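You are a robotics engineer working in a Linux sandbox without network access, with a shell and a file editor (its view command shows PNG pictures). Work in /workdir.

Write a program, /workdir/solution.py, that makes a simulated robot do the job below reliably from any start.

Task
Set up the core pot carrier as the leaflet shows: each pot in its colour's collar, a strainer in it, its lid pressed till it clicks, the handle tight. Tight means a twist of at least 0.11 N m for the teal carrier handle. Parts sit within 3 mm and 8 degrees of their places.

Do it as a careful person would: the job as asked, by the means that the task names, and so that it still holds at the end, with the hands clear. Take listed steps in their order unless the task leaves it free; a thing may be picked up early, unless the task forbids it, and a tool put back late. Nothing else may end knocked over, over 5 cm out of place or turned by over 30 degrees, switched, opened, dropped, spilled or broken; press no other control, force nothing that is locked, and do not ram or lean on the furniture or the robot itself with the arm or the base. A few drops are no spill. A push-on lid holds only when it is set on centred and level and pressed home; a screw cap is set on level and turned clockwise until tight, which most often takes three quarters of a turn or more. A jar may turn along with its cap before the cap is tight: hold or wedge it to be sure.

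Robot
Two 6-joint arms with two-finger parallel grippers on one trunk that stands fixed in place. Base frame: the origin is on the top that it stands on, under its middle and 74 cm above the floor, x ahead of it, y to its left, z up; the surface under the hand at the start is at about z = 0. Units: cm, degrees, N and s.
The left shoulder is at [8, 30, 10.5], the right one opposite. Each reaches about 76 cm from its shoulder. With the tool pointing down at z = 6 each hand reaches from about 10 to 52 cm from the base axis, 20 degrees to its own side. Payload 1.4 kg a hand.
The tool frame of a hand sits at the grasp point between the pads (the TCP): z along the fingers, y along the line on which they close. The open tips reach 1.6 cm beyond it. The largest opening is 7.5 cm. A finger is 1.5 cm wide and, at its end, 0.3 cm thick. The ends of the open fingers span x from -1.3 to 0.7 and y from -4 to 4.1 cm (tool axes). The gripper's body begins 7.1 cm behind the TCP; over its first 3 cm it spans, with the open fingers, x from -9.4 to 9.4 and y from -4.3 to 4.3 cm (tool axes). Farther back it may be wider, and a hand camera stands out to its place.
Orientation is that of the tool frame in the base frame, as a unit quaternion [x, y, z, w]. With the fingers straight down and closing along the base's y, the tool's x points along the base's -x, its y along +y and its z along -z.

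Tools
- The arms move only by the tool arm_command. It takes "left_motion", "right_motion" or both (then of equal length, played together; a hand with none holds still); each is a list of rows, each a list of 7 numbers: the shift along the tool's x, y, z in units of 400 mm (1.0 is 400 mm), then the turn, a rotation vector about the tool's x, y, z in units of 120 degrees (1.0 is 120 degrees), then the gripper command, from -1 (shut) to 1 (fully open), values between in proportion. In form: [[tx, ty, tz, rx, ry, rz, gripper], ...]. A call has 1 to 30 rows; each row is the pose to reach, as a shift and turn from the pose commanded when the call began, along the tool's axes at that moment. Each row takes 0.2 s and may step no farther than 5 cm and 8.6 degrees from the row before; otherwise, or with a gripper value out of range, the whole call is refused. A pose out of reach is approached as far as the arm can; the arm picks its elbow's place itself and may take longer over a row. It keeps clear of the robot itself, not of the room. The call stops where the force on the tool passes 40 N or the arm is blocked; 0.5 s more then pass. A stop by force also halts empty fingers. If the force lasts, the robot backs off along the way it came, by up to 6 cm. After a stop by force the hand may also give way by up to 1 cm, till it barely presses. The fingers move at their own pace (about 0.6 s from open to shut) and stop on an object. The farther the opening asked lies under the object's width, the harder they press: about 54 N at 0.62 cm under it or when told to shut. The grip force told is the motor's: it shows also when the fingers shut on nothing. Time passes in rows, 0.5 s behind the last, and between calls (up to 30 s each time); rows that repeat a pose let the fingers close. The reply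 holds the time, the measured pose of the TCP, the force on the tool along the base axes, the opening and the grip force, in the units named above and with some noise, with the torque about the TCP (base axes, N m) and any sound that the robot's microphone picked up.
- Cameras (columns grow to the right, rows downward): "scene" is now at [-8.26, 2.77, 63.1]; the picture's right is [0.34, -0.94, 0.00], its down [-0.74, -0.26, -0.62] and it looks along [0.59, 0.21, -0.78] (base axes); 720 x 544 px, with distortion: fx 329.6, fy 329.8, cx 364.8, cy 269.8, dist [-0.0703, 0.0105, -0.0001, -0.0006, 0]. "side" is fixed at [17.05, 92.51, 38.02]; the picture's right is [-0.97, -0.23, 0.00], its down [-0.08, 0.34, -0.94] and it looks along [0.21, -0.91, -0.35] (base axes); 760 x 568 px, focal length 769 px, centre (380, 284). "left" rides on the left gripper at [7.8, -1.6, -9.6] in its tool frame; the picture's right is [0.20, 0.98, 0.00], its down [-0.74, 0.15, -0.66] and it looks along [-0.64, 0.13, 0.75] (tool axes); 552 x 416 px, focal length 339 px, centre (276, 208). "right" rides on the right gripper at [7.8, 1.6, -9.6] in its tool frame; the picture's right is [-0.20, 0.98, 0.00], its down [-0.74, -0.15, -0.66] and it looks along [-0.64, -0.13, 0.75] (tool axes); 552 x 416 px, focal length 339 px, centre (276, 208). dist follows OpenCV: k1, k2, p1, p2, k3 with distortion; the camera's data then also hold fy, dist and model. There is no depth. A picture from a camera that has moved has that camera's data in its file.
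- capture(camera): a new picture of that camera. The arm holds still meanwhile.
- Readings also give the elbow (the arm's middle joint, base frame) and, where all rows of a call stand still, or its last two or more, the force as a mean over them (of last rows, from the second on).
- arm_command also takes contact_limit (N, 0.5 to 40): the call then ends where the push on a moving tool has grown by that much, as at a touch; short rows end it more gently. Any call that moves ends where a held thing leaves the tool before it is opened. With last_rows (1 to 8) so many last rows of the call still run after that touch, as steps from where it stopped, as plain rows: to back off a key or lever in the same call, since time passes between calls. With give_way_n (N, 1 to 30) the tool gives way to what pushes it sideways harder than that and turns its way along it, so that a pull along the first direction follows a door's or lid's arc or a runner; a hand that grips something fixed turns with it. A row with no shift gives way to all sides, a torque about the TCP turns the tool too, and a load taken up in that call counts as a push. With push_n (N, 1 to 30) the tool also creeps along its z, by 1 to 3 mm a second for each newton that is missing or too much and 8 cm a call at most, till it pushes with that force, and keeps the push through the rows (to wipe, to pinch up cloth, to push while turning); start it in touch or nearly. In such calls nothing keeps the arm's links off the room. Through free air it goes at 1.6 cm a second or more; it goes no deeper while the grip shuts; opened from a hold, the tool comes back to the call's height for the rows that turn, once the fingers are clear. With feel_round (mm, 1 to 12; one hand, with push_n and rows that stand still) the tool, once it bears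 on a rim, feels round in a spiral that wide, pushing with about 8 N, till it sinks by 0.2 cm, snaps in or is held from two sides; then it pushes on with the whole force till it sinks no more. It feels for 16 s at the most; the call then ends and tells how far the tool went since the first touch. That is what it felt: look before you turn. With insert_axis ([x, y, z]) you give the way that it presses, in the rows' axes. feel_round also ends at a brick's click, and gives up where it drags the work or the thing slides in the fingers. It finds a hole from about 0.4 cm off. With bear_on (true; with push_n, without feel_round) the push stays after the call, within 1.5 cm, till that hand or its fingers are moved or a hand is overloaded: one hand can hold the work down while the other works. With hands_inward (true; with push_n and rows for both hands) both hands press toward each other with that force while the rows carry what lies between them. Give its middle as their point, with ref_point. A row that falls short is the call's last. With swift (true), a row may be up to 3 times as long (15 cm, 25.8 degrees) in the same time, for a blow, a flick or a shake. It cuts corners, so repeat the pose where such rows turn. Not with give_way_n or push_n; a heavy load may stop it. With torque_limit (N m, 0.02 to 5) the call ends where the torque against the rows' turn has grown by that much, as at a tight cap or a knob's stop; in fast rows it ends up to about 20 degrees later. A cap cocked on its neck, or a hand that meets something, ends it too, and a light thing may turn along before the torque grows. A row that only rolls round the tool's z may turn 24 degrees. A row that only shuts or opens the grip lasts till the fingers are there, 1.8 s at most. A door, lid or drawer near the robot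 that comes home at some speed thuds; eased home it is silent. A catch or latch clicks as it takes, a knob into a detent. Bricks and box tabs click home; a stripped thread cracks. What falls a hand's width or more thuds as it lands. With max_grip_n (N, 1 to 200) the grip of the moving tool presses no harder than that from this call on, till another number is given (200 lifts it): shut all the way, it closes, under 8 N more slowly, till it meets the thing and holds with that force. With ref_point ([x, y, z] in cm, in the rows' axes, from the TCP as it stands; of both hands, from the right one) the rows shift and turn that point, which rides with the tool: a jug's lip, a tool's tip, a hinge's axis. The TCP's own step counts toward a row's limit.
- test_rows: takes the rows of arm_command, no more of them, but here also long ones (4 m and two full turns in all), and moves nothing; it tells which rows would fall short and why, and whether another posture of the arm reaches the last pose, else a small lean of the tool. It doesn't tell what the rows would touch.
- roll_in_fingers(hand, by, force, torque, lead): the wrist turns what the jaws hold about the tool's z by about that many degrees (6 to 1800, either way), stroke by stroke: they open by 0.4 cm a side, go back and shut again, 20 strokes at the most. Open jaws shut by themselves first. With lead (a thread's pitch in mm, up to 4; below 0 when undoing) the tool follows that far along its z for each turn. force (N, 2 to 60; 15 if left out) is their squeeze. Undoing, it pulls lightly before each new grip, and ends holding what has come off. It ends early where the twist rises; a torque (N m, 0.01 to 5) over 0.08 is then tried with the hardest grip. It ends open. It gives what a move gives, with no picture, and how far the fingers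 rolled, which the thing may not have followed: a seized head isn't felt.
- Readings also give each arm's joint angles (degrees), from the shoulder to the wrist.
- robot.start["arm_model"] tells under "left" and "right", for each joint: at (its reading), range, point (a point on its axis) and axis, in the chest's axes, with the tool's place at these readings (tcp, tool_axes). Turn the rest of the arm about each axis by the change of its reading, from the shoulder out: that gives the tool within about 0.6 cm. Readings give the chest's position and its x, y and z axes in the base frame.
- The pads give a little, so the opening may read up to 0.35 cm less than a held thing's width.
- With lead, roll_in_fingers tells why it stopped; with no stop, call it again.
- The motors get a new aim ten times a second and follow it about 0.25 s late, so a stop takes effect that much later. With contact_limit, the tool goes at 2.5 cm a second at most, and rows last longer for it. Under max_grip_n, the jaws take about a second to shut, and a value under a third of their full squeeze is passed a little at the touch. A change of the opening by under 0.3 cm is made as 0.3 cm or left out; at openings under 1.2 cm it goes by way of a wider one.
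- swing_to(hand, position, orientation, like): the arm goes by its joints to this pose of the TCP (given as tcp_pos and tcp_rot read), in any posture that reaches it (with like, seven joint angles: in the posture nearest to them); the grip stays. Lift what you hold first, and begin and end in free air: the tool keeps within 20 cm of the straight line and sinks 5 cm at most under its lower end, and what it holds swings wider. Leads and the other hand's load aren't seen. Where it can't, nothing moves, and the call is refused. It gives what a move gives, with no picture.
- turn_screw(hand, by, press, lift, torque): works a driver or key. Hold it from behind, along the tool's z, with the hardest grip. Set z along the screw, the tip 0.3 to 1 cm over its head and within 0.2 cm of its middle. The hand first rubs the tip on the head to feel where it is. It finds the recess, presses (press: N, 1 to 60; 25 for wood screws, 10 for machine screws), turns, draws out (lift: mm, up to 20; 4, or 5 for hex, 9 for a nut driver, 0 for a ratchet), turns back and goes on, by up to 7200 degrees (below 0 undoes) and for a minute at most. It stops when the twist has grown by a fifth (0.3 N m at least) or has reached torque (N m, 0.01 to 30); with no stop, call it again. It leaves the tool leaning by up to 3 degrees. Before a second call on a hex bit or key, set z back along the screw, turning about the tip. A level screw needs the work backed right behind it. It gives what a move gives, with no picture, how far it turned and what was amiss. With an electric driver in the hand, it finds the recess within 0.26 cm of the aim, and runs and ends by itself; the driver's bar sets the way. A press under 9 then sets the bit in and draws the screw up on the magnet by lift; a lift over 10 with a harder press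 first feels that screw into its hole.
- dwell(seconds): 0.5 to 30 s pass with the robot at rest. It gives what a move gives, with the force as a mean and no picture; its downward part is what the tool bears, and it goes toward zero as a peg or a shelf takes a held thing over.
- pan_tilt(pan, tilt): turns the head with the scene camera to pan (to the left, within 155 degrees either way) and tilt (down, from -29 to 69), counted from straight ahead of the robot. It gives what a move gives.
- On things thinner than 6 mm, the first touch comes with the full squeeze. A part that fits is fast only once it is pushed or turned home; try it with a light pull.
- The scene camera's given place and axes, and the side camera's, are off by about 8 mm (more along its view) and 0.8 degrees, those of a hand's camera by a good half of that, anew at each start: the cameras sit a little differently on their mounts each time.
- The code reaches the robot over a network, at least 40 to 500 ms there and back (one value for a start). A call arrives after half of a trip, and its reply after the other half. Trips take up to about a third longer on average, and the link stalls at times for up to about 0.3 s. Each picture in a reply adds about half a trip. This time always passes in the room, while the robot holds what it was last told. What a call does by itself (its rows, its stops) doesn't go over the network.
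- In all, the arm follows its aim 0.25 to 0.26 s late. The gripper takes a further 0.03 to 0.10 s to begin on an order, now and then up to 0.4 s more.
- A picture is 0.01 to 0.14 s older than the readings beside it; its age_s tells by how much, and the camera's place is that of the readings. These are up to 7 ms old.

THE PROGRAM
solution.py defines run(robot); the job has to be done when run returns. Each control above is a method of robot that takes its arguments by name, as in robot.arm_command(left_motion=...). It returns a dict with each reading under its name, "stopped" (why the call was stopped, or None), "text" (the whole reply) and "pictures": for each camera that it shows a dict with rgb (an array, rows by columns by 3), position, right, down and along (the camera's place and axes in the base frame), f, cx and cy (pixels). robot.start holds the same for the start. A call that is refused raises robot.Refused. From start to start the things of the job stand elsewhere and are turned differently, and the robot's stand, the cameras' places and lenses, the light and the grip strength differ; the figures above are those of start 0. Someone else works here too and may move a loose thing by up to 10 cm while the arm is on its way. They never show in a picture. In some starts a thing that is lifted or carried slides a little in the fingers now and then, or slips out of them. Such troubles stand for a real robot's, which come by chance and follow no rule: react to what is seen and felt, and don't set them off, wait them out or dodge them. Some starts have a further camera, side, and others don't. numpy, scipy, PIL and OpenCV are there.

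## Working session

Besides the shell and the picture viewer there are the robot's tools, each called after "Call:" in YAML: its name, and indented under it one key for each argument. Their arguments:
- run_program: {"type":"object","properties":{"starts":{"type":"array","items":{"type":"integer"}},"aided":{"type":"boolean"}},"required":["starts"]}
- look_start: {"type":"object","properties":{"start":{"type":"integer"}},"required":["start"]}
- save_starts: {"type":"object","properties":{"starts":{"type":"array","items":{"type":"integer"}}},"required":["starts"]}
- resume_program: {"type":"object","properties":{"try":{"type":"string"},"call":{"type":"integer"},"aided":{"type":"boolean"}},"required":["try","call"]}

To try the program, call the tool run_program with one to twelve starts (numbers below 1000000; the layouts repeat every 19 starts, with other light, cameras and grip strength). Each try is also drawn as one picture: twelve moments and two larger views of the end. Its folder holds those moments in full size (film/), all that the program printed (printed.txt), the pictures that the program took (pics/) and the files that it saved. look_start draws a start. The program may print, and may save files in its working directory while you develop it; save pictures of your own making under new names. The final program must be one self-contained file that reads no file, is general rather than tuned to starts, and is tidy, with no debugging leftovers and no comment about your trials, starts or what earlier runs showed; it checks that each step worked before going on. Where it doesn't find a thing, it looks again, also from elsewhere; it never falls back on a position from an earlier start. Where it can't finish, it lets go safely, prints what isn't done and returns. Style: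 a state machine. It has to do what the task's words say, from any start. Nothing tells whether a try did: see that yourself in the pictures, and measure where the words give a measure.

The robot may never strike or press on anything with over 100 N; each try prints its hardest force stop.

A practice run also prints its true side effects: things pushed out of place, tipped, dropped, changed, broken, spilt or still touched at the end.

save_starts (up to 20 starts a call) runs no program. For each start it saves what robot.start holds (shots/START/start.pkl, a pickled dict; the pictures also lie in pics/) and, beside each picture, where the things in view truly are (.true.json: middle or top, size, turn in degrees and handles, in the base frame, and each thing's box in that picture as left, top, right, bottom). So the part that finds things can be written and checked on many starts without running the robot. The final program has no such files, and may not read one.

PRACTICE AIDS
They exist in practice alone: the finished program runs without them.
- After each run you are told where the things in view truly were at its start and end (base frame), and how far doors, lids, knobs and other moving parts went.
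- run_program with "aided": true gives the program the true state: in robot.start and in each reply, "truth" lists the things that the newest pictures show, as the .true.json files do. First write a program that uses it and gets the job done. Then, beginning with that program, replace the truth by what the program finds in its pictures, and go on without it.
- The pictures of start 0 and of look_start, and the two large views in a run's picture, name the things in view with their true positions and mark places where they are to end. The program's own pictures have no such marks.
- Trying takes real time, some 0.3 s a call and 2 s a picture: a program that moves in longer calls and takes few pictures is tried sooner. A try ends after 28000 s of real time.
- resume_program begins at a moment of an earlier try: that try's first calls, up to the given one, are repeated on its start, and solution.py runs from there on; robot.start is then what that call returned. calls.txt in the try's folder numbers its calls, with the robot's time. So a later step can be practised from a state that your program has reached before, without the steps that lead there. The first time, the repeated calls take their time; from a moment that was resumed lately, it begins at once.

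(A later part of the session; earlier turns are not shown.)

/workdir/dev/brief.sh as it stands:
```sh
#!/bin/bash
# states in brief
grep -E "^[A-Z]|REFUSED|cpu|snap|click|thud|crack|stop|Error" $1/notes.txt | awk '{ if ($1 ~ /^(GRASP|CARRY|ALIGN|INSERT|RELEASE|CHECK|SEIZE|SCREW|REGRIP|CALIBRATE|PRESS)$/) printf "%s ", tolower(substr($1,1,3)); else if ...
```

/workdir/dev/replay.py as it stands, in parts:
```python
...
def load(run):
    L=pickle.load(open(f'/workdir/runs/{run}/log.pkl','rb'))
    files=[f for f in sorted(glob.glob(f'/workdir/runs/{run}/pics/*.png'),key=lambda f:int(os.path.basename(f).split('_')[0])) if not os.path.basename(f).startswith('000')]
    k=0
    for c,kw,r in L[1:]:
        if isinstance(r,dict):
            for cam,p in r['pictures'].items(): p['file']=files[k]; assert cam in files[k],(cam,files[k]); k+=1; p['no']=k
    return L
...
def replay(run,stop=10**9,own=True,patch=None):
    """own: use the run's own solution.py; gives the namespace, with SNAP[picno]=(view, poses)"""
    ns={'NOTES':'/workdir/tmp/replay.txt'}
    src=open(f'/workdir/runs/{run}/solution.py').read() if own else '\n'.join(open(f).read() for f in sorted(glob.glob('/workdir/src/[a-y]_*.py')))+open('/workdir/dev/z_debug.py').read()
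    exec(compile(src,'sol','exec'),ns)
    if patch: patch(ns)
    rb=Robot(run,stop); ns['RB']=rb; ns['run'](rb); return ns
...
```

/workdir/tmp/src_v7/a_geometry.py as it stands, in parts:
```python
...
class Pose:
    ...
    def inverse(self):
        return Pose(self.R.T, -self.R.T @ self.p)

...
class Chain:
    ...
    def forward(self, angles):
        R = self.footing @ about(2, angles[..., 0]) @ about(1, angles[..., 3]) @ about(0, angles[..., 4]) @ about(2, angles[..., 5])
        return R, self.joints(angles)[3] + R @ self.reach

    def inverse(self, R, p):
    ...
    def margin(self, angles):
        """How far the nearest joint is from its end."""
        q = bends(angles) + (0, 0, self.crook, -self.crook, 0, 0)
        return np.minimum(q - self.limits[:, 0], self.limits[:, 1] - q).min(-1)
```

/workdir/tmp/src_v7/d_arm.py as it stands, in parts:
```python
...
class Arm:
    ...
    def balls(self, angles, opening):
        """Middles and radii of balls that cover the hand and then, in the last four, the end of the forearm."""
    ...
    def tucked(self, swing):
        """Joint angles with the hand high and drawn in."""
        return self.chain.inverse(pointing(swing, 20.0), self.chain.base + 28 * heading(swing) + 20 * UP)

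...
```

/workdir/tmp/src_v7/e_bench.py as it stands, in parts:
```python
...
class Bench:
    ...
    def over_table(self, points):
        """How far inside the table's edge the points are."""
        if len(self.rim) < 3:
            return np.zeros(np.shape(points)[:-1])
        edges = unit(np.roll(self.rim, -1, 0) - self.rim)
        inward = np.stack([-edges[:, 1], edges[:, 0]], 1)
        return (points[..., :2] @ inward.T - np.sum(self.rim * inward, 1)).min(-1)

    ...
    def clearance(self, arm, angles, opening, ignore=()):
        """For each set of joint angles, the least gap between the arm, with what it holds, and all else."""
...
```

```bash
cd /workdir; for r in runs/026_*; do echo "== $r"; bash dev/brief.sh $r 230 | grep -E "stop|thud|crack|RECOVER|SEARCH|EXAMINE|WITHDRAW|PUT_AWAY|MAKE_ROOM|Error|REFUSED|che .*che" | sed 's/; the commanded pose.*now the measured one//; s/stopped in row [0-9]* ([a-z ]*): the torque[^|]*/TQ/g; s/HOOK t[0-9]* lid | /H /g' | cut -c1-520; done 2>&1 | head -70
```

```text
== runs/026_start112
t734 lid right -> orange cost 1.4 | gra car ali H rel che pre SNAP#469 EXAMINE t780 handle | 
t811 handle right -> centre cost 2.2 | gra car ali ins ENGAGE t849 handle | strokes scr   #590 t1107.9 arm r n24 [37.87 -5.45  8.55] F [-3.3 -0.4  0. ] Tz -0.01 w 2.48 g 28.9 TQ| TIGHTEN t1128 centre handle | reg che VERIFY t1136 centre handle | FINISH t1142 centre handle | END t1146 | 
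== runs/026_start119
t464 lid right -> yellow cost 1.3 | gra car ali H ali H ali H ali H ali H rel che pre SNAP#462 SEARCH t528 lid | 
t593 handle right -> centre cost 1.8 | gra car ali ins ENGAGE t624 handle | strokes scr   #623 t858.4 arm r n25 [ 29.11 -19.81   8.67] F [ 2.4  1.7 -0.5] Tz -0.07 w 2.48 g 30.3 TQ| TIGHTEN t858 centre handle | reg che VERIFY t867 centre handle | FINISH t871 centre handle | END t875 | 
== runs/026_start120
t187 green pot left -> green cost 1.1 | gra car ali ins rel che EXAMINE t220 strainer | 
t357 strainer left -> yellow cost 0.7 | gra car ali ins rel che SEARCH t388 strainer | SEARCH t395 strainer | 
t683 handle left -> centre cost 2.0 | gra car ali ins ENGAGE t711 handle | strokes scr   #561 t947.4 arm l n25 [38.28 13.53  8.6 ] F [ 0.6 -0.2 -0.9] Tz -0.08 w 2.5 g 29.9 TQ| TIGHTEN t964 centre handle | reg che VERIFY t971 centre handle | FINISH t976 centre handle | END t981 | 
== runs/026_start121
t467 lid right -> green cost 1.4 | gra car ali H ali H rel che pre SNAP#439 EXAMINE t511 handle | 
t537 handle right -> centre cost 1.7 | gra car ali ins ENGAGE t562 handle | strokes scr   #556 t785.0 arm r n24 [ 31.27 -18.04   8.65] F [-1.3  1.3 -0.3] Tz -0.04 w 2.48 g 28.7 TQ| TIGHTEN t785 centre handle | reg che VERIFY t794 centre handle | FINISH t798 centre handle | END t802 | 
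== runs/026_start122
t326 strainer right -> purple cost 2.5 | gra car ali ins rel che SEARCH t356 strainer | SEARCH t358 strainer | 
t590 lid right -> red cost 4.1 | gra car ali H rel che pre SNAP#454 EXAMINE t627 handle | 
t651 handle right -> [ -0.2 -54.8   0. ] cost 3.4 | gra RECOVER t656 handle | 
t678 handle right -> centre cost 2.0 | gra car ali ins ENGAGE t720 handle | strokes scr   #597 t955.9 arm r n25 [ 21.14 -23.23   8.68] F [-1.6 -0.8  0.2] Tz -0.1 w 2.47 g 31.2 TQ| TIGHTEN t972 centre handle | reg che VERIFY t977 centre handle | FINISH t986 centre handle | END t990 | 
== runs/026_start123
t475 lid right -> red cost 1.2 | gra car ali H ali H rel che pre SNAP#411 EXAMINE t518 handle | 
t548 handle right -> centre cost 1.7 | gra car ali ins ENGAGE t580 handle | strokes scr   #532 t806.6 arm r n25 [ 27.73 -19.55   8.61] F [-1.6 -0.7  0.4] Tz -0.15 w 2.47 g 31.4 TQ| TIGHTEN t824 centre handle | reg che VERIFY t830 centre handle | FINISH t835 centre handle | END t839 | 
== runs/026_start124
t572 handle right -> [  1.8 -54.8   0. ] cost 6.7 | gra RECOVER t577 handle | 
t578 handle right -> [  1.8 -54.8   0. ] cost 6.8 | gra RECOVER t589 handle | 
t643 handle right -> centre cost 1.9 | gra car ali ins ENGAGE t670 handle | strokes scr   #588 t903.2 arm r n25 [ 29.17 -21.39   8.63] F [-3.1  0.2 -0.5] Tz 0.02 w 2.48 g 30.6 TQ| TIGHTEN t903 centre handle | reg che VERIFY t912 centre handle | FINISH t916 centre handle | END t921 | 
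== runs/026_start125
t345 lid right -> green cost 1.0 | gra car ali H rel che pre SNAP#310 EXAMINE t383 lid | 
t416 lid right -> blue cost 0.9 | gra car ali H rel che pre SNAP#367 MAKE_ROOM t449 lid | EXAMINE t449 lid | 
t449 lid right -> red cost 1.3 | gra car ali H rel che pre SNAP#391 MAKE_ROOM t480 lid | EXAMINE t480 lid | SEARCH t480 lid | EXAMINE t490 lid | 
t563 handle right -> centre cost 1.8 | gra car ali ins ENGAGE t592 handle | strokes scr   #566 t835.1 arm r n25 [ 34.01 -15.65   8.63] F [0.5 1.5 1. ] Tz -0.11 w 2.46 g 29.5 TQ| TIGHTEN t835 centre handle | reg che VERIFY t843 centre handle | FINISH t846 centre handle | END t851 | 
== runs/026_start126
t666 handle right -> centre cost 2.1 | gra car ali ins ENGAGE t695 handle | strokes scr   #568 t926.9 arm r n24 [ 36.1  -15.7    8.66] F [-0.6  1.1  0. ] Tz -0.09 w 2.48 g 28.3 TQ| TIGHTEN t944 centre handle | reg che VERIFY t952 centre handle | FINISH t956 centre handle | END t961 | 
== runs/026_start127
t566 lid right -> green cost 1.4 | gra car ali H rel che pre SNAP#459 EXAMINE t603 handle | 
t648 handle right -> centre cost 2.5 | gra car ali ins ENGAGE t680 handle | strokes scr   #596 t924.1 arm r n25 [39.32 -5.89  8.56] F [0.3 0.1 0. ] Tz -0.15 w 2.52 g 28.2 TQ| TIGHTEN t924 centre handle | reg che VERIFY t932 centre handle | FINISH t937 centre handle | END t940 | 
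== runs/026_start131
t380 strainer right -> [25.  -8.8  0. ] cost 2.1 |   #214 t386.4 arm l n13 [35.36 30.01 20.48] F [-0.3  0.4 -0.7] Tz 0.01 w 3.29 g 0.1 stopped in row 13 (left hand): the force on the tool passed its limit at 40 N (the readings are from after the stop); the commanded pose is now th | RECOVER t386 strainer | 
t386 strainer right -> [25.  -8.8  0. ] cost 2.1 |   #215 t391.8 arm r n17 [ 59.95 -18.54   8.39] F [-2.9 -0.7 -1.6] Tz -0.03 w 4.39 g 0.1   stops so far: 1, the hardest at 40 N | gra   #217 t394.7 arm r n5 [ 60.13 -18.91   4.19] F [ 1.5  0.4 -0.1] Tz 0.03 w 4.39 g 0.0   stops so far: 1, the hardest at 40 N |   #219 t398.5 arm r n2 [ 60.03 -18.83   4.04] F [-1.  -0.7  0.6] Tz 0.01 w 2.49 g 12.4   stops so far: 1, the hardest at 40 N |   #220 t400.4 arm r n4 [ 60.2  -18.82   8.08] F [-5.1 -0.8 -1.8] Tz -0.02 w 2.49 
t414 strainer right -> red cost 0.8 |   #229 t416.6 arm r n4 [24.82 -9.15  7.96] F [ 0.1 -0.6  0.4] Tz 0.01 w 4.39 g 0.1   stops so far: 1, the hardest at 40 N | gra   #231 t419.5 arm r n5 [24.51 -9.24  4.04] F [-0.2 -1.2  0.2] Tz 0.04 w 4.39 g 0.1   stops so far: 1, the hardest at 40 N |   #233 t423.1 arm r n2 [24.45 -9.32  3.9 ] F [ 0.4 -0.6 -0.2] Tz 0.06 w 2.49 g 12.0   stops so far: 1, the hardest at 40 N |   #234 t425.1 arm r n4 [24.46 -9.43  7.87] F [-0.4  1.1 -0.8] Tz -0.01 w 2.49 g 12.0   stops so far: 1, t
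t441 strainer right -> [ 35.4 -20.    0. ] cost 3.0 |   #246 t445.7 arm r n11 [ 64.76 -23.72   8.32] F [-0.5 -0.1  0.2] Tz -0.01 w 4.39 g 0.1   stops so far: 1, the hardest at 40 N | gra   #248 t448.6 arm r n5 [ 64.32 -23.78   3.54] F [5.7 1.6 0.5] Tz -0.01 w 4.39 g 0.1   stops so far: 1, the hardest at 40 N |   #250 t452.3 arm r n2 [ 64.46 -23.75   3.91] F [1.  0.2 0.1] Tz -0.01 w 2.51 g 11.0   stops so far: 1, the hardest at 40 N |   #251 t454.1 arm r n4 [ 64.43 -23.74   8.1 ] F [-1.8  0.8 -0.2] Tz -0.02 w 2.51 g
t467 strainer right -> orange cost 0.7 |   #260 t469.7 arm r n5 [ 35.17 -20.15   8.08] F [-2.3 -0.1 -1.1] Tz 0.01 w 4.31 g 0.1   stops so far: 1, the hardest at 40 N | gra   #262 t472.6 arm r n5 [ 34.97 -20.19   4.01] F [ 0.  -0.3  0. ] Tz 0.04 w 4.31 g 0.0   stops so far: 1, the hardest at 40 N |   #264 t476.2 arm r n2 [ 34.92 -20.15   3.85] F [0.3 0.2 0.3] Tz 0.0 w 2.49 g 14.1   stops so far: 1, the hardest at 40 N |   #265 t478.1 arm r n4 [ 34.88 -20.22   7.72] F [ 0.3 -0.3 -0.6] Tz -0.01 w 2.49 g 14.2   stops s
t499 lid right -> blue cost 1.1 |   #281 t502.3 arm r n8 [21.65  1.82  6.75] F [-0.2 -0.6  1.4] Tz -0.05 w 5.47 g 0.0   stops so far: 1, the hardest at 40 N | gra   #283 t505.1 arm r n5 [21.44  2.07  2.74] F [-0.3 -0.5  1.5] Tz 0.0 w 5.47 g 0.0   stops so far: 1, the hardest at 40 N |   #285 t508.8 arm r n2 [21.46  2.03  2.52] F [-0.1 -0.8 -0.1] Tz -0.01 w 3.65 g 13.2   stops so far: 1, the hardest at 40 N |   #286 t510.6 arm r n4 [21.56  2.02  6.52] F [-0.5  0.5 -1.5] Tz -0.02 w 3.65 g 13.7   stops so far: 1, the 
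t540 lid left -> green cost 1.0 |   #304 t545.0 arm r n17 [ 25.39 -50.61  20.71] F [ 2.1 -1.5  2.9] Tz -0.03 w 0.0 g 0.0   stops so far: 1, the hardest at 40 N |   #305 t549.4 arm l n16 [16.49  7.73  6.58] F [ 0.  -3.7  2. ] Tz 0.06 w 5.47 g 0.1   stops so far: 1, the hardest at 40 N | gra   #307 t552.3 arm l n5 [16.7   7.56  2.56] F [ 0.3 -0.1  0.5] Tz -0.04 w 5.47 g 0.1   stops so far: 1, the hardest at 40 N |   #309 t555.8 arm l n2 [16.7   7.62  2.5 ] F [1.3 1.  1.3] Tz 0.0 w 3.7 g 15.5   stops so far: 1, the ha
t606 lid right -> purple cost 0.9 |   #341 t609.1 arm l n11 [35.49 30.13 20.15] F [ 3.7 -0.6  4.3] Tz 0.0 w 0.0 g 10.9   stops so far: 1, the hardest at 40 N |   #342 t612.8 arm r n13 [ 46.02 -23.4    6.69] F [-4.1 -1.  -0.2] Tz 0.03 w 5.55 g 0.1   stops so far: 1, the hardest at 40 N | gra   #344 t615.7 arm r n5 [ 45.72 -23.3    2.56] F [ 2.  -0.5  0. ] Tz -0.02 w 5.55 g 0.0   stops so far: 1, the hardest at 40 N |   #346 t619.3 arm r n2 [ 45.66 -23.29   2.33] F [0.6 0.7 0.8] Tz 0.0 w 3.67 g 12.6   stops so far: 1
t654 lid left -> yellow cost 1.1 |   #369 t658.2 arm r n15 [ 25.48 -50.74  20.5 ] F [ 1.8 -1.1  0. ] Tz -0.02 w 0.0 g 0.1   stops so far: 1, the hardest at 40 N |   #370 t662.3 arm l n15 [11.43 11.99  6.62] F [-0.5  2.4 -1.2] Tz 0.04 w 5.55 g 0.0   stops so far: 1, the hardest at 40 N | gra   #372 t665.1 arm l n5 [11.54 12.31  2.56] F [-0.6 -0.4  0.5] Tz 0.0 w 5.55 g 0.1   stops so far: 1, the hardest at 40 N |   #374 t668.6 arm l n2 [11.52 12.31  2.44] F [ 0.4 -0.9  1. ] Tz -0.03 w 3.65 g 12.2   stops so far: 1, t
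t708 lid right -> red cost 0.9 |   #399 t711.3 arm l n12 [35.54 30.23 20.09] F [ 3.4 -0.7  2.3] Tz 0.04 w 0.0 g 0.1   stops so far: 1, the hardest at 40 N |   #400 t714.9 arm r n13 [ 50.68 -27.87   6.56] F [-1.3 -0.8 -1.3] Tz 0.04 w 5.53 g 0.2   stops so far: 1, the hardest at 40 N | gra   #402 t717.8 arm r n5 [ 50.65 -28.31   2.4 ] F [3.  0.8 1. ] Tz 0.04 w 5.53 g 0.0   stops so far: 1, the hardest at 40 N |   #404 t721.4 arm r n2 [ 50.66 -28.27   2.38] F [-0.6 -0.1  1.1] Tz 0.02 w 3.67 g 12.9   stops so far: 1, t
t758 lid right -> orange cost 1.4 |   #427 t761.4 arm r n10 [ 55.38 -33.47   6.39] F [-2.1  0.6 -1.3] Tz -0.05 w 5.51 g 0.1   stops so far: 1, the hardest at 40 N | gra   #429 t764.4 arm r n5 [ 55.31 -33.14   2.36] F [-3.5 -0.2  1. ] Tz 0.05 w 5.51 g 0.0   stops so far: 1, the hardest at 40 N |   #431 t768.0 arm r n2 [ 55.38 -33.36   2.27] F [ 1.4 -0.2  1.1] Tz 0.04 w 3.7 g 15.6   stops so far: 1, the hardest at 40 N |   #432 t770.1 arm r n4 [ 55.43 -33.49   6.17] F [-10.1   1.2  -3.5] Tz -0.05 w 3.7 g 15.5   stops
t811 handle right -> [ 30.6 -24.    0. ] cost 3.3 |   #458 t815.1 arm r n7 [ 36.48 -42.94   6.11] F [-3.4  1.8 -1.7] Tz -0.01 w 4.45 g 0.2   stops so far: 1, the hardest at 40 N | gra   #460 t818.0 arm r n5 [ 36.31 -43.09   2.13] F [-0.4  0.3  1.1] Tz 0.04 w 4.45 g 0.0   stops so far: 1, the hardest at 40 N |   #462 t821.0 arm r n2 [ 36.28 -43.07   2.03] F [1.3 0.1 0.8] Tz -0.01 w 2.51 g 28.8   stops so far: 1, the hardest at 40 N |   #463 t823.0 arm r n4 [ 36.23 -43.03   6.  ] F [ 0.2 -0.2 -1.6] Tz 0.0 w 2.51 g 29
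t840 handle right -> centre cost 2.1 |   #473 t847.0 arm r n24 [ 30.41 -24.32  11.28] F [1.  1.1 1.1] Tz 0.03 w 4.41 g 0.0   stops so far: 1, the hardest at 40 N | gra   #475 t849.9 arm r n5 [ 30.42 -24.19   7.36] F [-0.5 -0.9  0.8] Tz 0.03 w 4.41 g 0.0   stops so far: 1, the hardest at 40 N |   #477 t853.3 arm r n2 [ 30.4  -24.24   7.24] F [0.3 0.  0.8] Tz 0.04 w 2.49 g 27.5   stops so far: 1, the hardest at 40 N |   #478 t855.1 arm r n4 [ 30.55 -24.18  11.22] F [ 0.3  0.8 -0.7] Tz 0.03 w 2.49 g 27.6   stops so fa
== runs/026_start135
t147 green pot right -> green cost 2.7 | gra car ali ins rel che SEARCH t172 red pot | 
t495 lid left -> red cost 1.1 | gra car ali H ali H ali H rel che pre SNAP#428 SEARCH t556 lid | 
t593 lid right -> purple cost 1.4 | gra car ali H ali H ali H rel che pre SNAP#505 EXAMINE t654 handle | 
t680 handle right -> centre cost 1.8 | gra car ali ins ENGAGE t706 handle | strokes scr   #622 t935.3 arm r n24 [33.13 -7.5   8.57] F [-2.1 -0.8 -0.8] Tz -0.08 w 2.45 g 31.5 TQ| TIGHTEN t950 centre handle | reg che VERIFY t957 centre handle | FINISH t961 centre handle | END t964 | 
```

View /workdir/runs/026_start131/film.png

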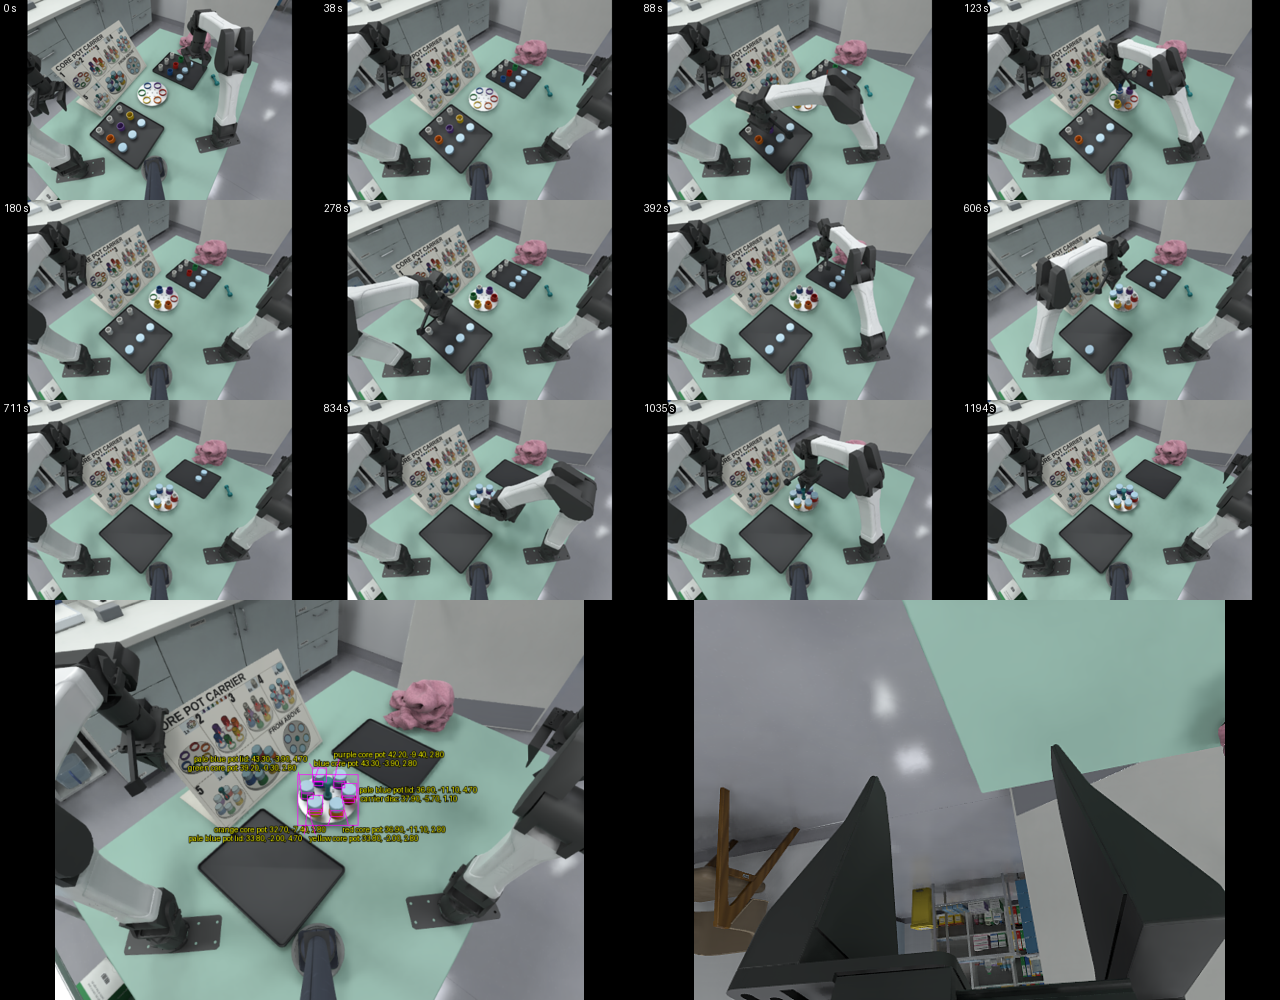

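```bash
cd /workdir && grep -n -B14 -A6 "#214 " runs/026_start131/notes.txt | cut -c1-420; grep -E "arm l n" runs/026_start131/notes.txt | awk '$0 ~ /\[ ?3[3-7]\.[0-9]+ +(29|30|31)\./' | cut -c1-100; echo; grep -A22 "^APPROACH t572" runs/026_start124/notes.txt | cut -c1-300; echo;  grep -A10 "^APPROACH t651" runs/026_start122/notes.txt | cut -c1-300
```

```text
488-  #210 pic 84 left
489-      ok  disc sup 0.86/221 chi 1 step [-0.04  0.02 -0.01] [ 0.   0.1 -0. ] at [38.12 -5.6  -0.  ] tilt 0.0
490-      ok  yellow pot sup 0.61/50 chi 0 step [-0.01 -0.01  0.  ] [-0.4  0.   0. ] at [33.86 -1.93  1.32] tilt 0.1 loc [-2.78 -4.89  1.33]
491-      ok  strainer sup 0.67/57 chi 0 step [ 0.02 -0.02 -0.04] [-0.2  0.3  0. ] at [33.88 -1.98  2.16] tilt 0.1 loc [ 0.43 -0.02  3.99] miss [ 0.01 -0.05]
492-RELEASE t376 strainer
493-  #211 t378.4 arm l n2 [33.6  -1.71  6.04] F [-1.7  0.8  0.6] Tz -0.02 w 3.29 g 0.1   
494-  #212 t380.4 arm l n4 [33.62 -1.62  9.89] F [-1.4  0.  -0.2] Tz 0.02 w 3.29 g 0.1   
495-CHECK t380 yellow strainer
496-  #213 pic 85 left
497-      ok  disc sup 0.91/273 chi 3 step [0.07 0.06 0.02] [-0.  -0.   0.1] at [38.12 -5.59 -0.  ] tilt 0.0
498-      ok  yellow pot sup 0.82/74 chi 3 step [ 0.01  0.02 -0.01] [-0.5  0.4 -0. ] at [33.87 -1.91  1.32] tilt 0.2 loc [-2.78 -4.89  1.32]
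499-      ok  yellow strainer sup 0.82/98 chi 1 step [ 0.04  0.02 -0.04] [-0.4  0.5 -0. ] at [33.89 -1.89  1.77] tilt 0.6 loc [-2.81 -4.87  1.78]
500-CHOOSE t380 yellow strainer
501-APPROACH t380 strainer right -> [25.  -8.8  0. ] cost 2.1 take [ 12.  50.  94. 154.   0.   2.] lean 28 leave [ 49. -11. 113. 153.  -2.  -1.]
502:  #214 t386.4 arm l n13 [35.36 30.01 20.48] F [-0.3  0.4 -0.7] Tz 0.01 w 3.29 g 0.1 stopped in row 13 (left hand): the force on the tool passed its limit at 40 N (the readings are from after the stop); the commanded pose is now the measured one  stops so far: 1, the hardest at 40 N stopped in row 13 (left hand): the force on the tool passed its limit at 40 N (the readings are from after the stop); the commanded p
503-RECOVER t386 strainer
504-CHOOSE t386 strainer
505-APPROACH t386 strainer right -> [25.  -8.8  0. ] cost 2.1 take [ 12.  50.  94. 154.   0.   2.] lean 28 leave [ 49. -11. 113. 153.  -2.  -1.]
506-  #215 t391.8 arm r n17 [ 59.95 -18.54   8.39] F [-2.9 -0.7 -1.6] Tz -0.03 w 4.39 g 0.1   stops so far: 1, the hardest at 40 N
507-  #216 pic 86 right
508-      ok  strainer sup 0.81/145 chi 1 step [ 0.08  0.09 -0.06] [-0.2 -0.5  0.1] at [ 60.77 -18.76   0.37] tilt 0.0
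  #5 t9.8 arm l n8 [34.1  29.91 19.97] F [-2.7  0.8 -0.7] Tz -0.06 w 7.5 g 0.0   
  #16 t37.5 arm l n17 [35.09 30.12 20.19] F [ 2.2 -0.2  2.5] Tz 0.0 w 7.5 g 0.1   
  #96 t179.6 arm l n17 [35.38 30.28 20.33] F [-4.6  0.9 -4. ] Tz -0.1 w 3.88 g 0.1   
  #170 t309.0 arm l n15 [35.6  30.09 20.59] F [ 2.5 -0.3  6. ] Tz 0.15 w 3.25 g 0.0   
  #214 t386.4 arm l n13 [35.36 30.01 20.48] F [-0.3  0.4 -0.7] Tz 0.01 w 3.29 g 0.1 stopped in row 1
  #341 t609.1 arm l n11 [35.49 30.13 20.15] F [ 3.7 -0.6  4.3] Tz 0.0 w 0.0 g 10.9   stops so far: 1
  #399 t711.3 arm l n12 [35.54 30.23 20.09] F [ 3.4 -0.7  2.3] Tz 0.04 w 0.0 g 0.1   stops so far: 1

APPROACH t572 handle right -> [  1.8 -54.8   0. ] cost 6.7 take [-101.  -24.  110.  187.  -34. -102.] lean 36 leave [-58.   8. 129. 195.  51. -71.]
  #455 t575.6 arm r n12 [  8.9  -42.93   6.9 ] F [-1.8 -0.3  1.3] Tz 0.05 w 3.6 g 0.1   
  #456 pic 176 right
      ok  handle sup 0.91/111 chi 9 step [ 0.06  0.21 -0.09] [-0.2  0.9 -0.5] at [ 15.89 -43.03   1.64] tilt 87.2
GRASP t576 handle
  #457 t577.0 arm r n5 [  8.82 -42.83   5.45] F [-1.1  0.5  0.5] Tz -0.01 w 3.6 g 0.2   right hand out of reach, approached as far as the arm can: row 2 (row 2: the arm would meet the robot's body; short by 0.5 cm and 0.0 degrees)
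RECOVER t577 handle
  #458 t578.5 arm r n4 [  8.82 -42.88   8.26] F [-0.7  0.5 -0.8] Tz 0.0 w 3.6 g 0.1   
CHOOSE t578 handle
APPROACH t578 handle right -> [  1.8 -54.8   0. ] cost 6.8 take [-115.  -19.  117.  189.  -19.   65.] lean 21 leave [-65. -23. 116. 150.  63.  57.]
  #459 t583.1 arm r n17 [  0.64 -56.49  19.86] F [-0.3  2.  -2.3] Tz 0.06 w 3.6 g 0.0   
  #460 t587.4 arm r n18 [  9.19 -42.93   6.9 ] F [0.  0.2 0.9] Tz 0.0 w 3.6 g 0.0   
  #461 pic 177 right
      ok  handle sup 0.92/162 chi 0 step [-0.03 -0.02 -0.04] [-0.   0.  -0.1] at [ 15.88 -43.03   1.64] tilt 87.2
GRASP t587 handle
  #462 t588.8 arm r n5 [  9.21 -42.88   5.97] F [-0.1  0.6  1.4] Tz -0.01 w 3.6 g 0.0   right hand out of reach, approached as far as the arm can: row 2 (row 2: the arm would meet the robot's body; short by 1.1 cm and 0.0 degrees)
RECOVER t589 handle
  #463 t590.3 arm r n4 [  9.13 -43.01   8.95] F [ 0.3 -0.4 -1.1] Tz 0.0 w 3.6 g 0.1   
CHOOSE t590 handle
APPROACH t590 handle right -> [ -0.96 -57.11   1.32] cost 7.9 take [-36.   2. 120. 193.   9. -35.] lean 15 leave [-110.   24.  113.  190.   -5.   30.]
  #464 t596.1 arm r n18 [  5.48 -57.69  20.16] F [ 0.9  3.7 -3.5] Tz -0.04 w 4.4 g 0.0   
  #465 t600.6 arm r n19 [ 15.55 -43.01   6.72] F [ 0.6 -1.   0. ] Tz -0.01 w 4.4 g 0.0   
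  #466 pic 178 right

APPROACH t651 handle right -> [ -0.2 -54.8   0. ] cost 3.4 take [-102.  -20.  118.  142.   -1.   -2.] lean 38 leave [-61.   4. 129. 192.  52. -75.]
  #473 t653.8 arm r n7 [ -0.57 -56.     6.07] F [ 0.2 -0.9  0.3] Tz -0.06 w 4.44 g 0.2   
  #474 pic 182 right
      ok  handle sup 0.94/102 chi 3 step [-0.06  0.04  0.11] [ 1.  -0.3 -0.2] at [ -1.59 -63.06   1.35] tilt 89.6
GRASP t654 handle
  #475 t655.9 arm r n5 [ -0.47 -55.97   3.21] F [-0.6  0.   0.9] Tz 0.03 w 4.44 g 0.1   right hand out of reach, approached as far as the arm can: row 4 (row 4: the arm would meet the robot's body; short by 1.2 cm and 0.0 degrees)
RECOVER t656 handle
  #476 t657.5 arm r n4 [ -0.23 -56.     6.21] F [-0.5  1.1 -1.2] Tz 0.04 w 4.44 g 0.0   
CHOOSE t658 handle
APPROACH t658 handle right -> [ -0.2 -54.8   0. ] cost 5.7 take [-101.  -13.  116.  150.   -0.   -2.] lean 30 leave [-59.  11. 136. 199.  59. -68.]
  #477 t659.2 arm r n3 [ -0.48 -56.02   6.3 ] F [-0.4  1.8 -1.1] Tz -0.03 w 4.44 g 0.1   
```

```bash
cd /workdir && sed -n '/^EXAMINE t383/,/^APPROACH/p;/^MAKE_ROOM t449/,/^APPROACH/p;/^MAKE_ROOM t480/,/^APPROACH/p' runs/026_start125/notes.txt | cut -c1-260 | head -60; cat dev/z_debug.py | head -90
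```

```text
EXAMINE t383 lid
CHOOSE t383 lid
APPROACH t383 lid right -> orange cost 0.9 take [ 52.  28. 107. 169.  -0.   2.] lean 12 leave [ 36.  14. 104. 172.   8.  45.]
MAKE_ROOM t449 lid
EXAMINE t449 lid
CHOOSE t449 lid
APPROACH t449 lid right -> red cost 1.3 take [ 62.  50.  93. 162.  -0.   2.] lean 18 leave [ 35.  -4. 106. 164.  -8. -24.]
MAKE_ROOM t480 lid
EXAMINE t480 lid
CHOOSE t480 lid
SEARCH t480 lid
  #394 t484.3 arm r n19 [ 15.68 -56.73  20.18] F [ 1.5 -1.7  0.9] Tz -0.03 w 0.0 g 8.4   
  #395 t489.9 arm l n24 [ 7.2  12.97 13.97] F [ 0.7 -0.8 -0.2] Tz -0.09 w 7.48 g 0.1   
  #396 pic 151 left
CHOOSE t490 lid
EXAMINE t490 lid
  #397 t495.4 arm l n23 [33.81 37.52 20.1 ] F [-4.6 -1.3 -5.8] Tz 0.03 w 7.48 g 0.0   
  #398 t497.4 arm r n7 [ 27.36 -43.86   9.78] F [-2.5  1.6  0.3] Tz 0.01 w 7.44 g 0.0   
  #399 pic 152 right
CHOOSE t497 lid
APPROACH t497 lid right -> purple cost 1.0 take [-36.   9. 113. 169.   1.   3.] lean 12 leave [ 26.  -5. 105. 169.   3.  15.]
# ---- debug layer
import pickle as _pk, time as _tm, traceback as _tb, re as _re
np.set_printoptions(precision=2,suppress=True,linewidth=200)
_OUT=open(globals().get('NOTES','notes.txt'),'w'); _LOG=[]; _S=dict(t=0,pic=0,truth=None,n=0)
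def say(*a): print(*a,file=_OUT,flush=True)
def _strip(r):
    r=dict(r); r['pictures']={k:{a:b for a,b in p.items() if a!='rgb'} for k,p in r.get('pictures',{}).items()}; return r
_call=Link.call
def _c(self,control,**kw):
    if not _LOG: _LOG.append(('start',{},self.robot.start))
    try: r=_call(self,control,**kw)
    except Exception as e:
        say('   REFUSED',control,repr(e)[:200]); _LOG.append((control,kw,repr(e))); raise
    _S['n']+=1; _LOG.append((control,kw,_strip(r))); _S['t']=r.get('time_s',_S['t'])
    if control=='capture': _S['pic']+=1; _S['truth']=r.get('truth'); say('  #%d pic %d %s'%(_S['n'],_S['pic'],kw['camera']))
    elif control=='test_rows':
        if 'short' in r['text']: say('  #%d test'%_S['n'],r['text'][:160])
    else:
        side='left' if 'left_motion' in kw or kw.get('hand')=='left' else 'right'; a=self.arms[side=='right']
        extra=[l for l in r['text'].split('\n') if not _re.match(r'\s*(time_s|left_|right_|chest|head|truth|left joints|right joints)',l)]
        say('  #%d t%.1f %s %s n%d'%(_S['n'],_S['t'],control[:3],side[0],len(kw.get(side+'_motion',[]))),a.hand.p,'F',a.force,'Tz',r[side+'_torque'][2],'w',a.opening,'g',r[side+'_grip_force'],r['stopped'] or '',r.get('heard') or '',' '.join(extra)[:260])
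    return r
Link.call=_c
_conf=Bench.confirm; _meas=Bench.measure
def _m(self,view,thing,start=None):
    f=_meas(self,view,thing,start); _S['fit']=f; _S['step']=f.pose.step_from(thing.pose()); return f
Bench.measure=_m
def _cf(self,view,thing,start=None,least=0.5):
    ok=_conf(self,view,thing,start,least); f=_S['fit']; st=_S['step']
    job=_S.get('job'); mv=job and job.move
    if (view.camera is not self.scene) and (thing is self.disc or (mv and thing is mv.part) or thing.parent is not None or not ok or f.surprise>15):
        say('      %s %s sup %.2f/%d chi %.0f'%('ok ' if ok else 'BAD',thing,f.support,f.count,f.surprise),'step',st[:3],np.degrees(st[3:]).round(1),'at',thing.pose().p,'tilt %.1f'%angle_between(thing.pose().axis,UP),*(('loc',thing.local.p) if thing.parent else ()),*(('miss',(thing.pose().p-job.seat_of(thing.kind,mv.berth,0))[:2]) if mv and mv.berth and thing is mv.arm.held else ()))
    return ok
Bench.confirm=_cf
def _wrap(name):
    fn=getattr(Job,name)
    def w(self):
        _S['job']=self; mv=self.move
        say('%s t%.0f'%(name.upper(),_S['t']),*((mv.part,mv.arm.side,'->',mv.berth or mv.leave.part.p,'cost %.1f'%mv.cost,'take',mv.arm.chain.inverse(mv.take.hand.R,mv.take.hand.p).round(0),'lean %.0f'%angle_between(mv.take.hand.axis,-UP),'leave',mv.arm.chain.inverse(mv.leave.hand.R,mv.leave.hand.p).round(0)) if name=='approach' else (self.part,)))
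        t=_tm.process_time()
        try: r=fn(self)
        except Stopped: raise
        except Exception: say('Error',_tb.format_exc()); raise
        if _tm.process_time()-t>3: say('   cpu %.1f'%(_tm.process_time()-t))
        if name=='calibrate':
            for a in self.arms: say('   ',a.side,a.errors[:6],a.errors[12:16],'base',a.errors[16:],np.sqrt(np.diag(a.belief.P)[a.slot[:6]]),'mount',a.camera.local.step_from(a.mount)[:3],a.fingers_seen)
            say('   known',[str(p) for p in self.bench.parts if not p.known])
        return r
    w.__name__=name; setattr(Job,name,w)
import inspect as _ins
_names=list(Job.__dict__)
for _n in _names[_names.index('survey'):]:
    if _ins.isfunction(Job.__dict__[_n]) and Job.__dict__[_n].__code__.co_argcount==1 and _n not in('watch',): _wrap(_n)
_run=run
def run(robot):
    try: _run(robot)
    except BaseException:
        say(_tb.format_exc()); print(_tb.format_exc()[-150:])
    finally:
        if 'NOTES' not in globals(): _pk.dump(_LOG,open('log.pkl','wb'))
        say('END t%.0f'%_S['t'])
# ---- checkpoints
import io as _io, zlib as _zl, base64 as _b64
def _dumps(job):
    G=globals()
    class P(_pk.Pickler):
        def persistent_id(s,o):
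            if isinstance(o,type) and G.get(o.__name__) is o and o.__name__!='Rotation': return ('cls',o.__name__)
            if o is job.link.robot: return ('robot',0)
            if o is job.bench.grid: return ('grid',0)
    f=_io.BytesIO(); P(f).dump(job); return _zl.compress(f.getvalue())
def _loads(b,robot):
    G=globals()
    class U(_pk.Unpickler):
        def persistent_load(s,i): return G[i[1]] if i[0]=='cls' else robot if i[0]=='robot' else level_grid((25,0),90,MAP_STEP)
    return U(_io.BytesIO(_zl.decompress(b))).load()
```

```bash
cd /workdir/dev && cat > t40.py <<'EOF'
from replay import *
import sys
run,call=sys.argv[1],int(sys.argv[2])
def patch(ns):
    old=ns['Arm'].pass_through
    def pt(self,points,rest,**o):
        if ns['RB'].k==call-1:
            b=ns['_S']['job'].bench; L=b.leaflet
            print('leaflet',L.p,ns['bearing'](L.R[:,0]),'park',self.park)
            R,p=self.chain.forward(points); pts,rad=self.balls(points,self.opening)
            loc=L.inverse()(pts); bey=abs(loc-(0.5,0,15))-(0.5,20.75,15)
            d=np.linalg.norm(np.maximum(bey,0),axis=-1)+np.minimum(bey.max(-1),0)-rad
            c=b.clearance(self,points,self.opening)
            for i in range(len(points)): print(p[i],points[i].round(0),'gap %.1f leaf %.1f'%(c[i],d[i].min()),loc[i,d[i].argmin()],'margin %.0f'%self.margin(points[i]))
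        return old(self,points,rest,**o)
    ns['Arm'].pass_through=pt
ns=replay(run,call,patch=patch)
print(ns['RB'].L[call][2]['text'][:900])
EOF
python t40.py 026_start131 214 2>&1 | cut -c1-220; python - <<'EOF'
import json,glob
for f in glob.glob('/workdir/shots/17/pics/*scene*.true.json')+glob.glob('/workdir/shots/17/pics/*left*.true.json'):
    t=json.load(open(f)); t=t if isinstance(t,list) else t.get('things',t)
    print([ (x['name']) for x in t if 'core' not in x['name'] and 'lid' not in x['name']])
EOF
ls /workdir/runs/026_start131/film | head -20; sed -n 212,216p /workdir/runs/026_start131/calls.txt | cut -c1-200
```

```text
leaflet [45.09  6.62  0.  ] 48.50232105251967 park [ -0.01  -4.05  73.91 160.6   -0.    -0.01]
[33.67 -1.8  13.34] [-50.  34.  79. 170.  -2. -10.] gap 6.4 leaf 16.0 [-16.03   3.27   4.72] margin 13
[34.54 -0.17 15.58] [-48.  33.  74. 170.  -2.  -9.] gap 8.7 leaf 15.5 [-15.5    3.75   7.52] margin 8
[36.05  2.69 16.82] [-43.  30.  73. 169.  -1.  -9.] gap 10.1 leaf 13.3 [-13.32   3.53  10.34] margin 8
[37.28  5.7  18.02] [-39.  27.  72. 168.  -1.  -8.] gap 10.2 leaf 11.1 [-11.14   4.71  12.86] margin 8
[38.21  8.84 19.17] [-34.  24.  71. 167.  -1.  -7.] gap 8.3 leaf 9.0 [-9.04  6.21 15.3 ] margin 8
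[38.81 12.08 20.28] [-29.  21.  69. 166.  -1.  -6.] gap 6.4 leaf 7.1 [-7.05  8.02 17.62] margin 7
[39.06 15.37 21.32] [-24.  17.  68. 165.  -1.  -5.] gap 4.5 leaf 5.2 [-5.21 10.14 19.8 ] margin 7
[38.94 18.69 22.31] [-19.  14.  67. 164.  -1.  -4.] gap 2.8 leaf 3.5 [-3.53 12.56 21.83] margin 7
[38.44 22.   23.23] [-14.  10.  65. 163.  -0.  -3.] gap 1.4 leaf 2.1 [-2.07 15.26 23.67] margin 6
[37.55 25.24 24.07] [ -9.   7.  64. 162.  -0.  -2.] gap 0.1 leaf 0.8 [-0.85 18.22 25.29] margin 6
[36.26 28.37 24.83] [ -3.   3.  63. 161.  -0.  -1.] gap -0.6 leaf 0.2 [-0.34 20.71 28.74] margin 6
[35.48 30.04 23.67] [ -0.  -1.  66. 161.  -0.  -0.] gap -0.5 leaf 0.7 [ 0.35 21.87 29.97] margin 9
[35.37 30.04 20.2 ] [ -0.  -4.  74. 161.  -0.  -0.] gap -1.4 leaf -0.0 [ 0.04 20.39 22.57] margin 18
, line 20, in f
    if s.k>=len(s.L) or s.k>s.stop: raise End('log end')
                                    ^^^^^^^^^^^^^^^^^^^^
replay.End: log end

time_s: 386.4
left_tcp_pos: [35.54, 30.01, 20.79]
left_tcp_rot: [0.012, 0.98, 0.002, 0.198]
left_ft_force: [-0.3, 0.4, -0.7]
left_torque: [0.0, -0.01, 0.01]
left_gripper_width: 3.29
left_grip_force: 0.1
left_joint angles: [0.2, -3.7, 0.0, 89.5, 71.3, 90.0, -1.2]
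left_elbow: [6.3, 29.99, 36.8]
right_tcp_pos: [25.42, -51.31, 20.78]
right_tcp_rot: [0.403, 0.895, -0.089, 0.172]
right_ft_force: [0.8, -0.1, -1.1]
right_torque: [0.02, -0.01, -0.02]
right_gripper_width: 3.29
right_grip_force: 0.1
right_joint angles: [-46.8, -4.7, 0.0, 90.3, 72.2, 91.8, 1.2]
right_elbow: [5.9, -29.91, 36.79]
left joints allow a turn about the tool's z of: [120.0, -120.0]
chest position: [-0.0, -0.02, 10.5]
chest axes: [[1.0, 0.0, 0.0], [0.0, 1.0, 0.0], [0.0, 0.0, 1.0]]
head pan, tilt: [-5.8, 53.5]
stops so far: 1, the hardest at 40 N
stopped in row 13 (left hand): the force on the tool passed its limit at 40 N (t
['carrier disc']
['carrier disc']
00_0s.png
01_38s.png
02_88s.png
03_123s.png
04_180s.png
05_278s.png
06_392s.png
07_606s.png
08_711s.png
09_834s.png
10_1035s.png
11_1194s.png
212 380.4 s arm_command
213 380.9 s capture
214 386.4 s arm_command
215 391.8 s arm_command
216 392.4 s capture
```

```bash
cd /workdir/dev && cat > t41.py <<'EOF'
from replay import *
import sys,glob
seen={}
for d in sorted(glob.glob('/workdir/runs/02[456]_start*')): seen[int(d.split('start')[1])%19]=os.path.basename(d)
own=len(sys.argv)<2
for lay,run in sorted(seen.items()):
    def patch(ns):
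        old=ns['Planner'].parking
        def pk(self,arm):
            a=old(self,arm); b=self.bench; H=ns['heading']
            row=[]
            for sw in arm.sign*np.arange(72.,-25,-12):
                row.append('%4.0f/%-3.0f'%(b.clearance(arm,arm.tucked(sw)[None],7.5)[0],b.over_table(arm.chain.base+34*H(sw))))
            print('%2d %s sw %3.0f gap %4.1f |'%(lay,arm.side[0],a[0],b.clearance(arm,a[None],7.5)[0]),''.join(row),file=sys.stderr)
            return a
        ns['Planner'].parking=pk
    replay(run,5,own=own,patch=patch)
EOF
python t41.py 2>&1 >/dev/null | cut -c1-140
```

```text
 0 l sw  71 gap  9.7 |   10/11   10/14   10/18   10/21   10/19   10/19   10/21   10/23   10/27 
 0 r sw -24 gap  5.5 |   10/-14  10/-11  10/-7    8/-2    5/4     5/11    5/18    6/25   10/32 
 1 l sw  16 gap  9.7 |   10/-19  10/-16  10/-12  10/-7   10/-1   10/6    10/13   10/20   10/27 
 1 r sw -71 gap  9.7 |   10/16   10/14   10/11   10/9    10/9    10/10   10/13   10/17   10/22 
 2 l sw  -0 gap  0.2 |   10/-9   10/-7   10/-4   10/-3    4/-1   -1/2     0/7     1/12    6/19 
 2 r sw -24 gap  9.7 |   10/-22  10/-17  10/-11  10/-4   10/3    10/10   10/17   10/23   10/28 
 3 l sw  16 gap  9.7 |   10/-19  10/-16  10/-12  10/-7   10/-1   10/6    10/13   10/20   10/27 
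 3 r sw -71 gap  9.7 |   10/14   10/12   10/10   10/8    10/9    10/10   10/13   10/18   10/23 
 4 l sw   8 gap  9.7 |   10/-25  10/-21  10/-17  10/-12  10/-6   10/1    10/8    10/15   10/22 
 4 r sw -71 gap  9.7 |   10/20   10/22   10/26   10/32   10/29   10/27   10/26   10/26   10/28 
 5 l sw  24 gap  9.7 |   10/-18  10/-15  10/-11  10/-6   10/0    10/7    10/14   10/21   10/28 
 5 r sw -71 gap  9.7 |   10/11   10/9    10/6    10/4    10/4    10/5    10/8    10/12   10/17 
 6 l sw  71 gap  9.7 |   10/12   10/15   10/19   10/19   10/18   10/18   10/19   10/22   10/26 
 6 r sw -16 gap  4.4 |   10/-17  10/-15  10/-12   8/-8    5/-3    4/4     4/10    5/18    8/25 
 7 l sw  24 gap  9.7 |   10/-18  10/-15  10/-11  10/-6   10/0    10/7    10/14   10/21   10/28 
 7 r sw -71 gap  9.7 |   10/14   10/12   10/9    10/7    10/7    10/9    10/11   10/16   10/21 
 8 l sw   8 gap  9.7 |   10/-24  10/-21  10/-17  10/-11  10/-5   10/2    10/9    10/16   10/22 
 8 r sw -71 gap  9.7 |   10/19   10/22   10/26   10/31   10/31   10/29   10/28   10/29   10/31 
 9 l sw  16 gap  9.7 |   10/-24  10/-20  10/-16  10/-10  10/-4   10/3    10/10   10/17   10/24 
 9 r sw -71 gap  9.7 |   10/15   10/11   10/8    10/7    10/7    10/8    10/11   10/16   10/21 
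10 l sw  16 gap  9.7 |   10/-23  10/-20  10/-16  10/-10  10/-4   10/2    10/9    10/17   10/23 
10 r sw -71 gap  9.7 |   10/19   10/22   10/26   10/28   10/25   10/23   10/22   10/23   10/25 
11 l sw  16 gap  9.7 |   10/-23  10/-18  10/-12  10/-7   10/-1   10/6    10/13   10/20   10/27 
11 r sw -71 gap  9.7 |   10/14   10/12   10/9    10/7    10/6    10/8    10/10   10/14   10/19 
12 l sw  24 gap  9.7 |   10/-19  10/-16  10/-11  10/-6   10/0    10/7    10/14   10/21   10/28 
12 r sw -71 gap  9.7 |   10/16   10/13   10/11   10/9    10/10   10/11   10/14   10/19   10/24 
13 l sw  24 gap  9.7 |   10/-7   10/-6   10/-3   10/-1   10/1    10/4     8/9     8/14   10/21 
13 r sw -32 gap  9.7 |   10/-20  10/-15  10/-9   10/-2   10/5    10/12   10/19   10/25   10/30 
14 l sw  16 gap  9.7 |   10/-23  10/-18  10/-13  10/-7   10/-1   10/6    10/13   10/20   10/27 
14 r sw -71 gap  9.7 |   10/14   10/11   10/8    10/6    10/6    10/8    10/10   10/14   10/20 
15 l sw  71 gap  9.7 |   10/12   10/15   10/19   10/17   10/16   10/16   10/18   10/21   10/26 
15 r sw -16 gap  4.0 |   10/-17  10/-16  10/-13   8/-9    5/-3    4/3     4/9     5/17    8/24 
16 l sw  16 gap  9.7 |   10/-24  10/-18  10/-12  10/-7   10/-0   10/6    10/13   10/20   10/27 
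16 r sw -71 gap  9.7 |   10/12   10/9    10/8    10/8    10/9    10/12   10/14   10/18   10/22 
17 l sw  -0 gap -0.1 |   10/-9   10/-8   10/-6   10/-3    4/-2   -1/2    -0/6    -0/11    4/18 
17 r sw -47 gap  9.7 |   10/-10  10/-3   10/4    10/11   10/18   10/24   10/30   10/34   10/37 
18 l sw  16 gap  9.7 |   10/-23  10/-20  10/-15  10/-10  10/-4   10/3    10/10   10/17   10/24 
18 r sw -71 gap  9.7 |   10/18   10/21   10/25   10/31   10/37   10/34   10/34   10/34   10/37 
```

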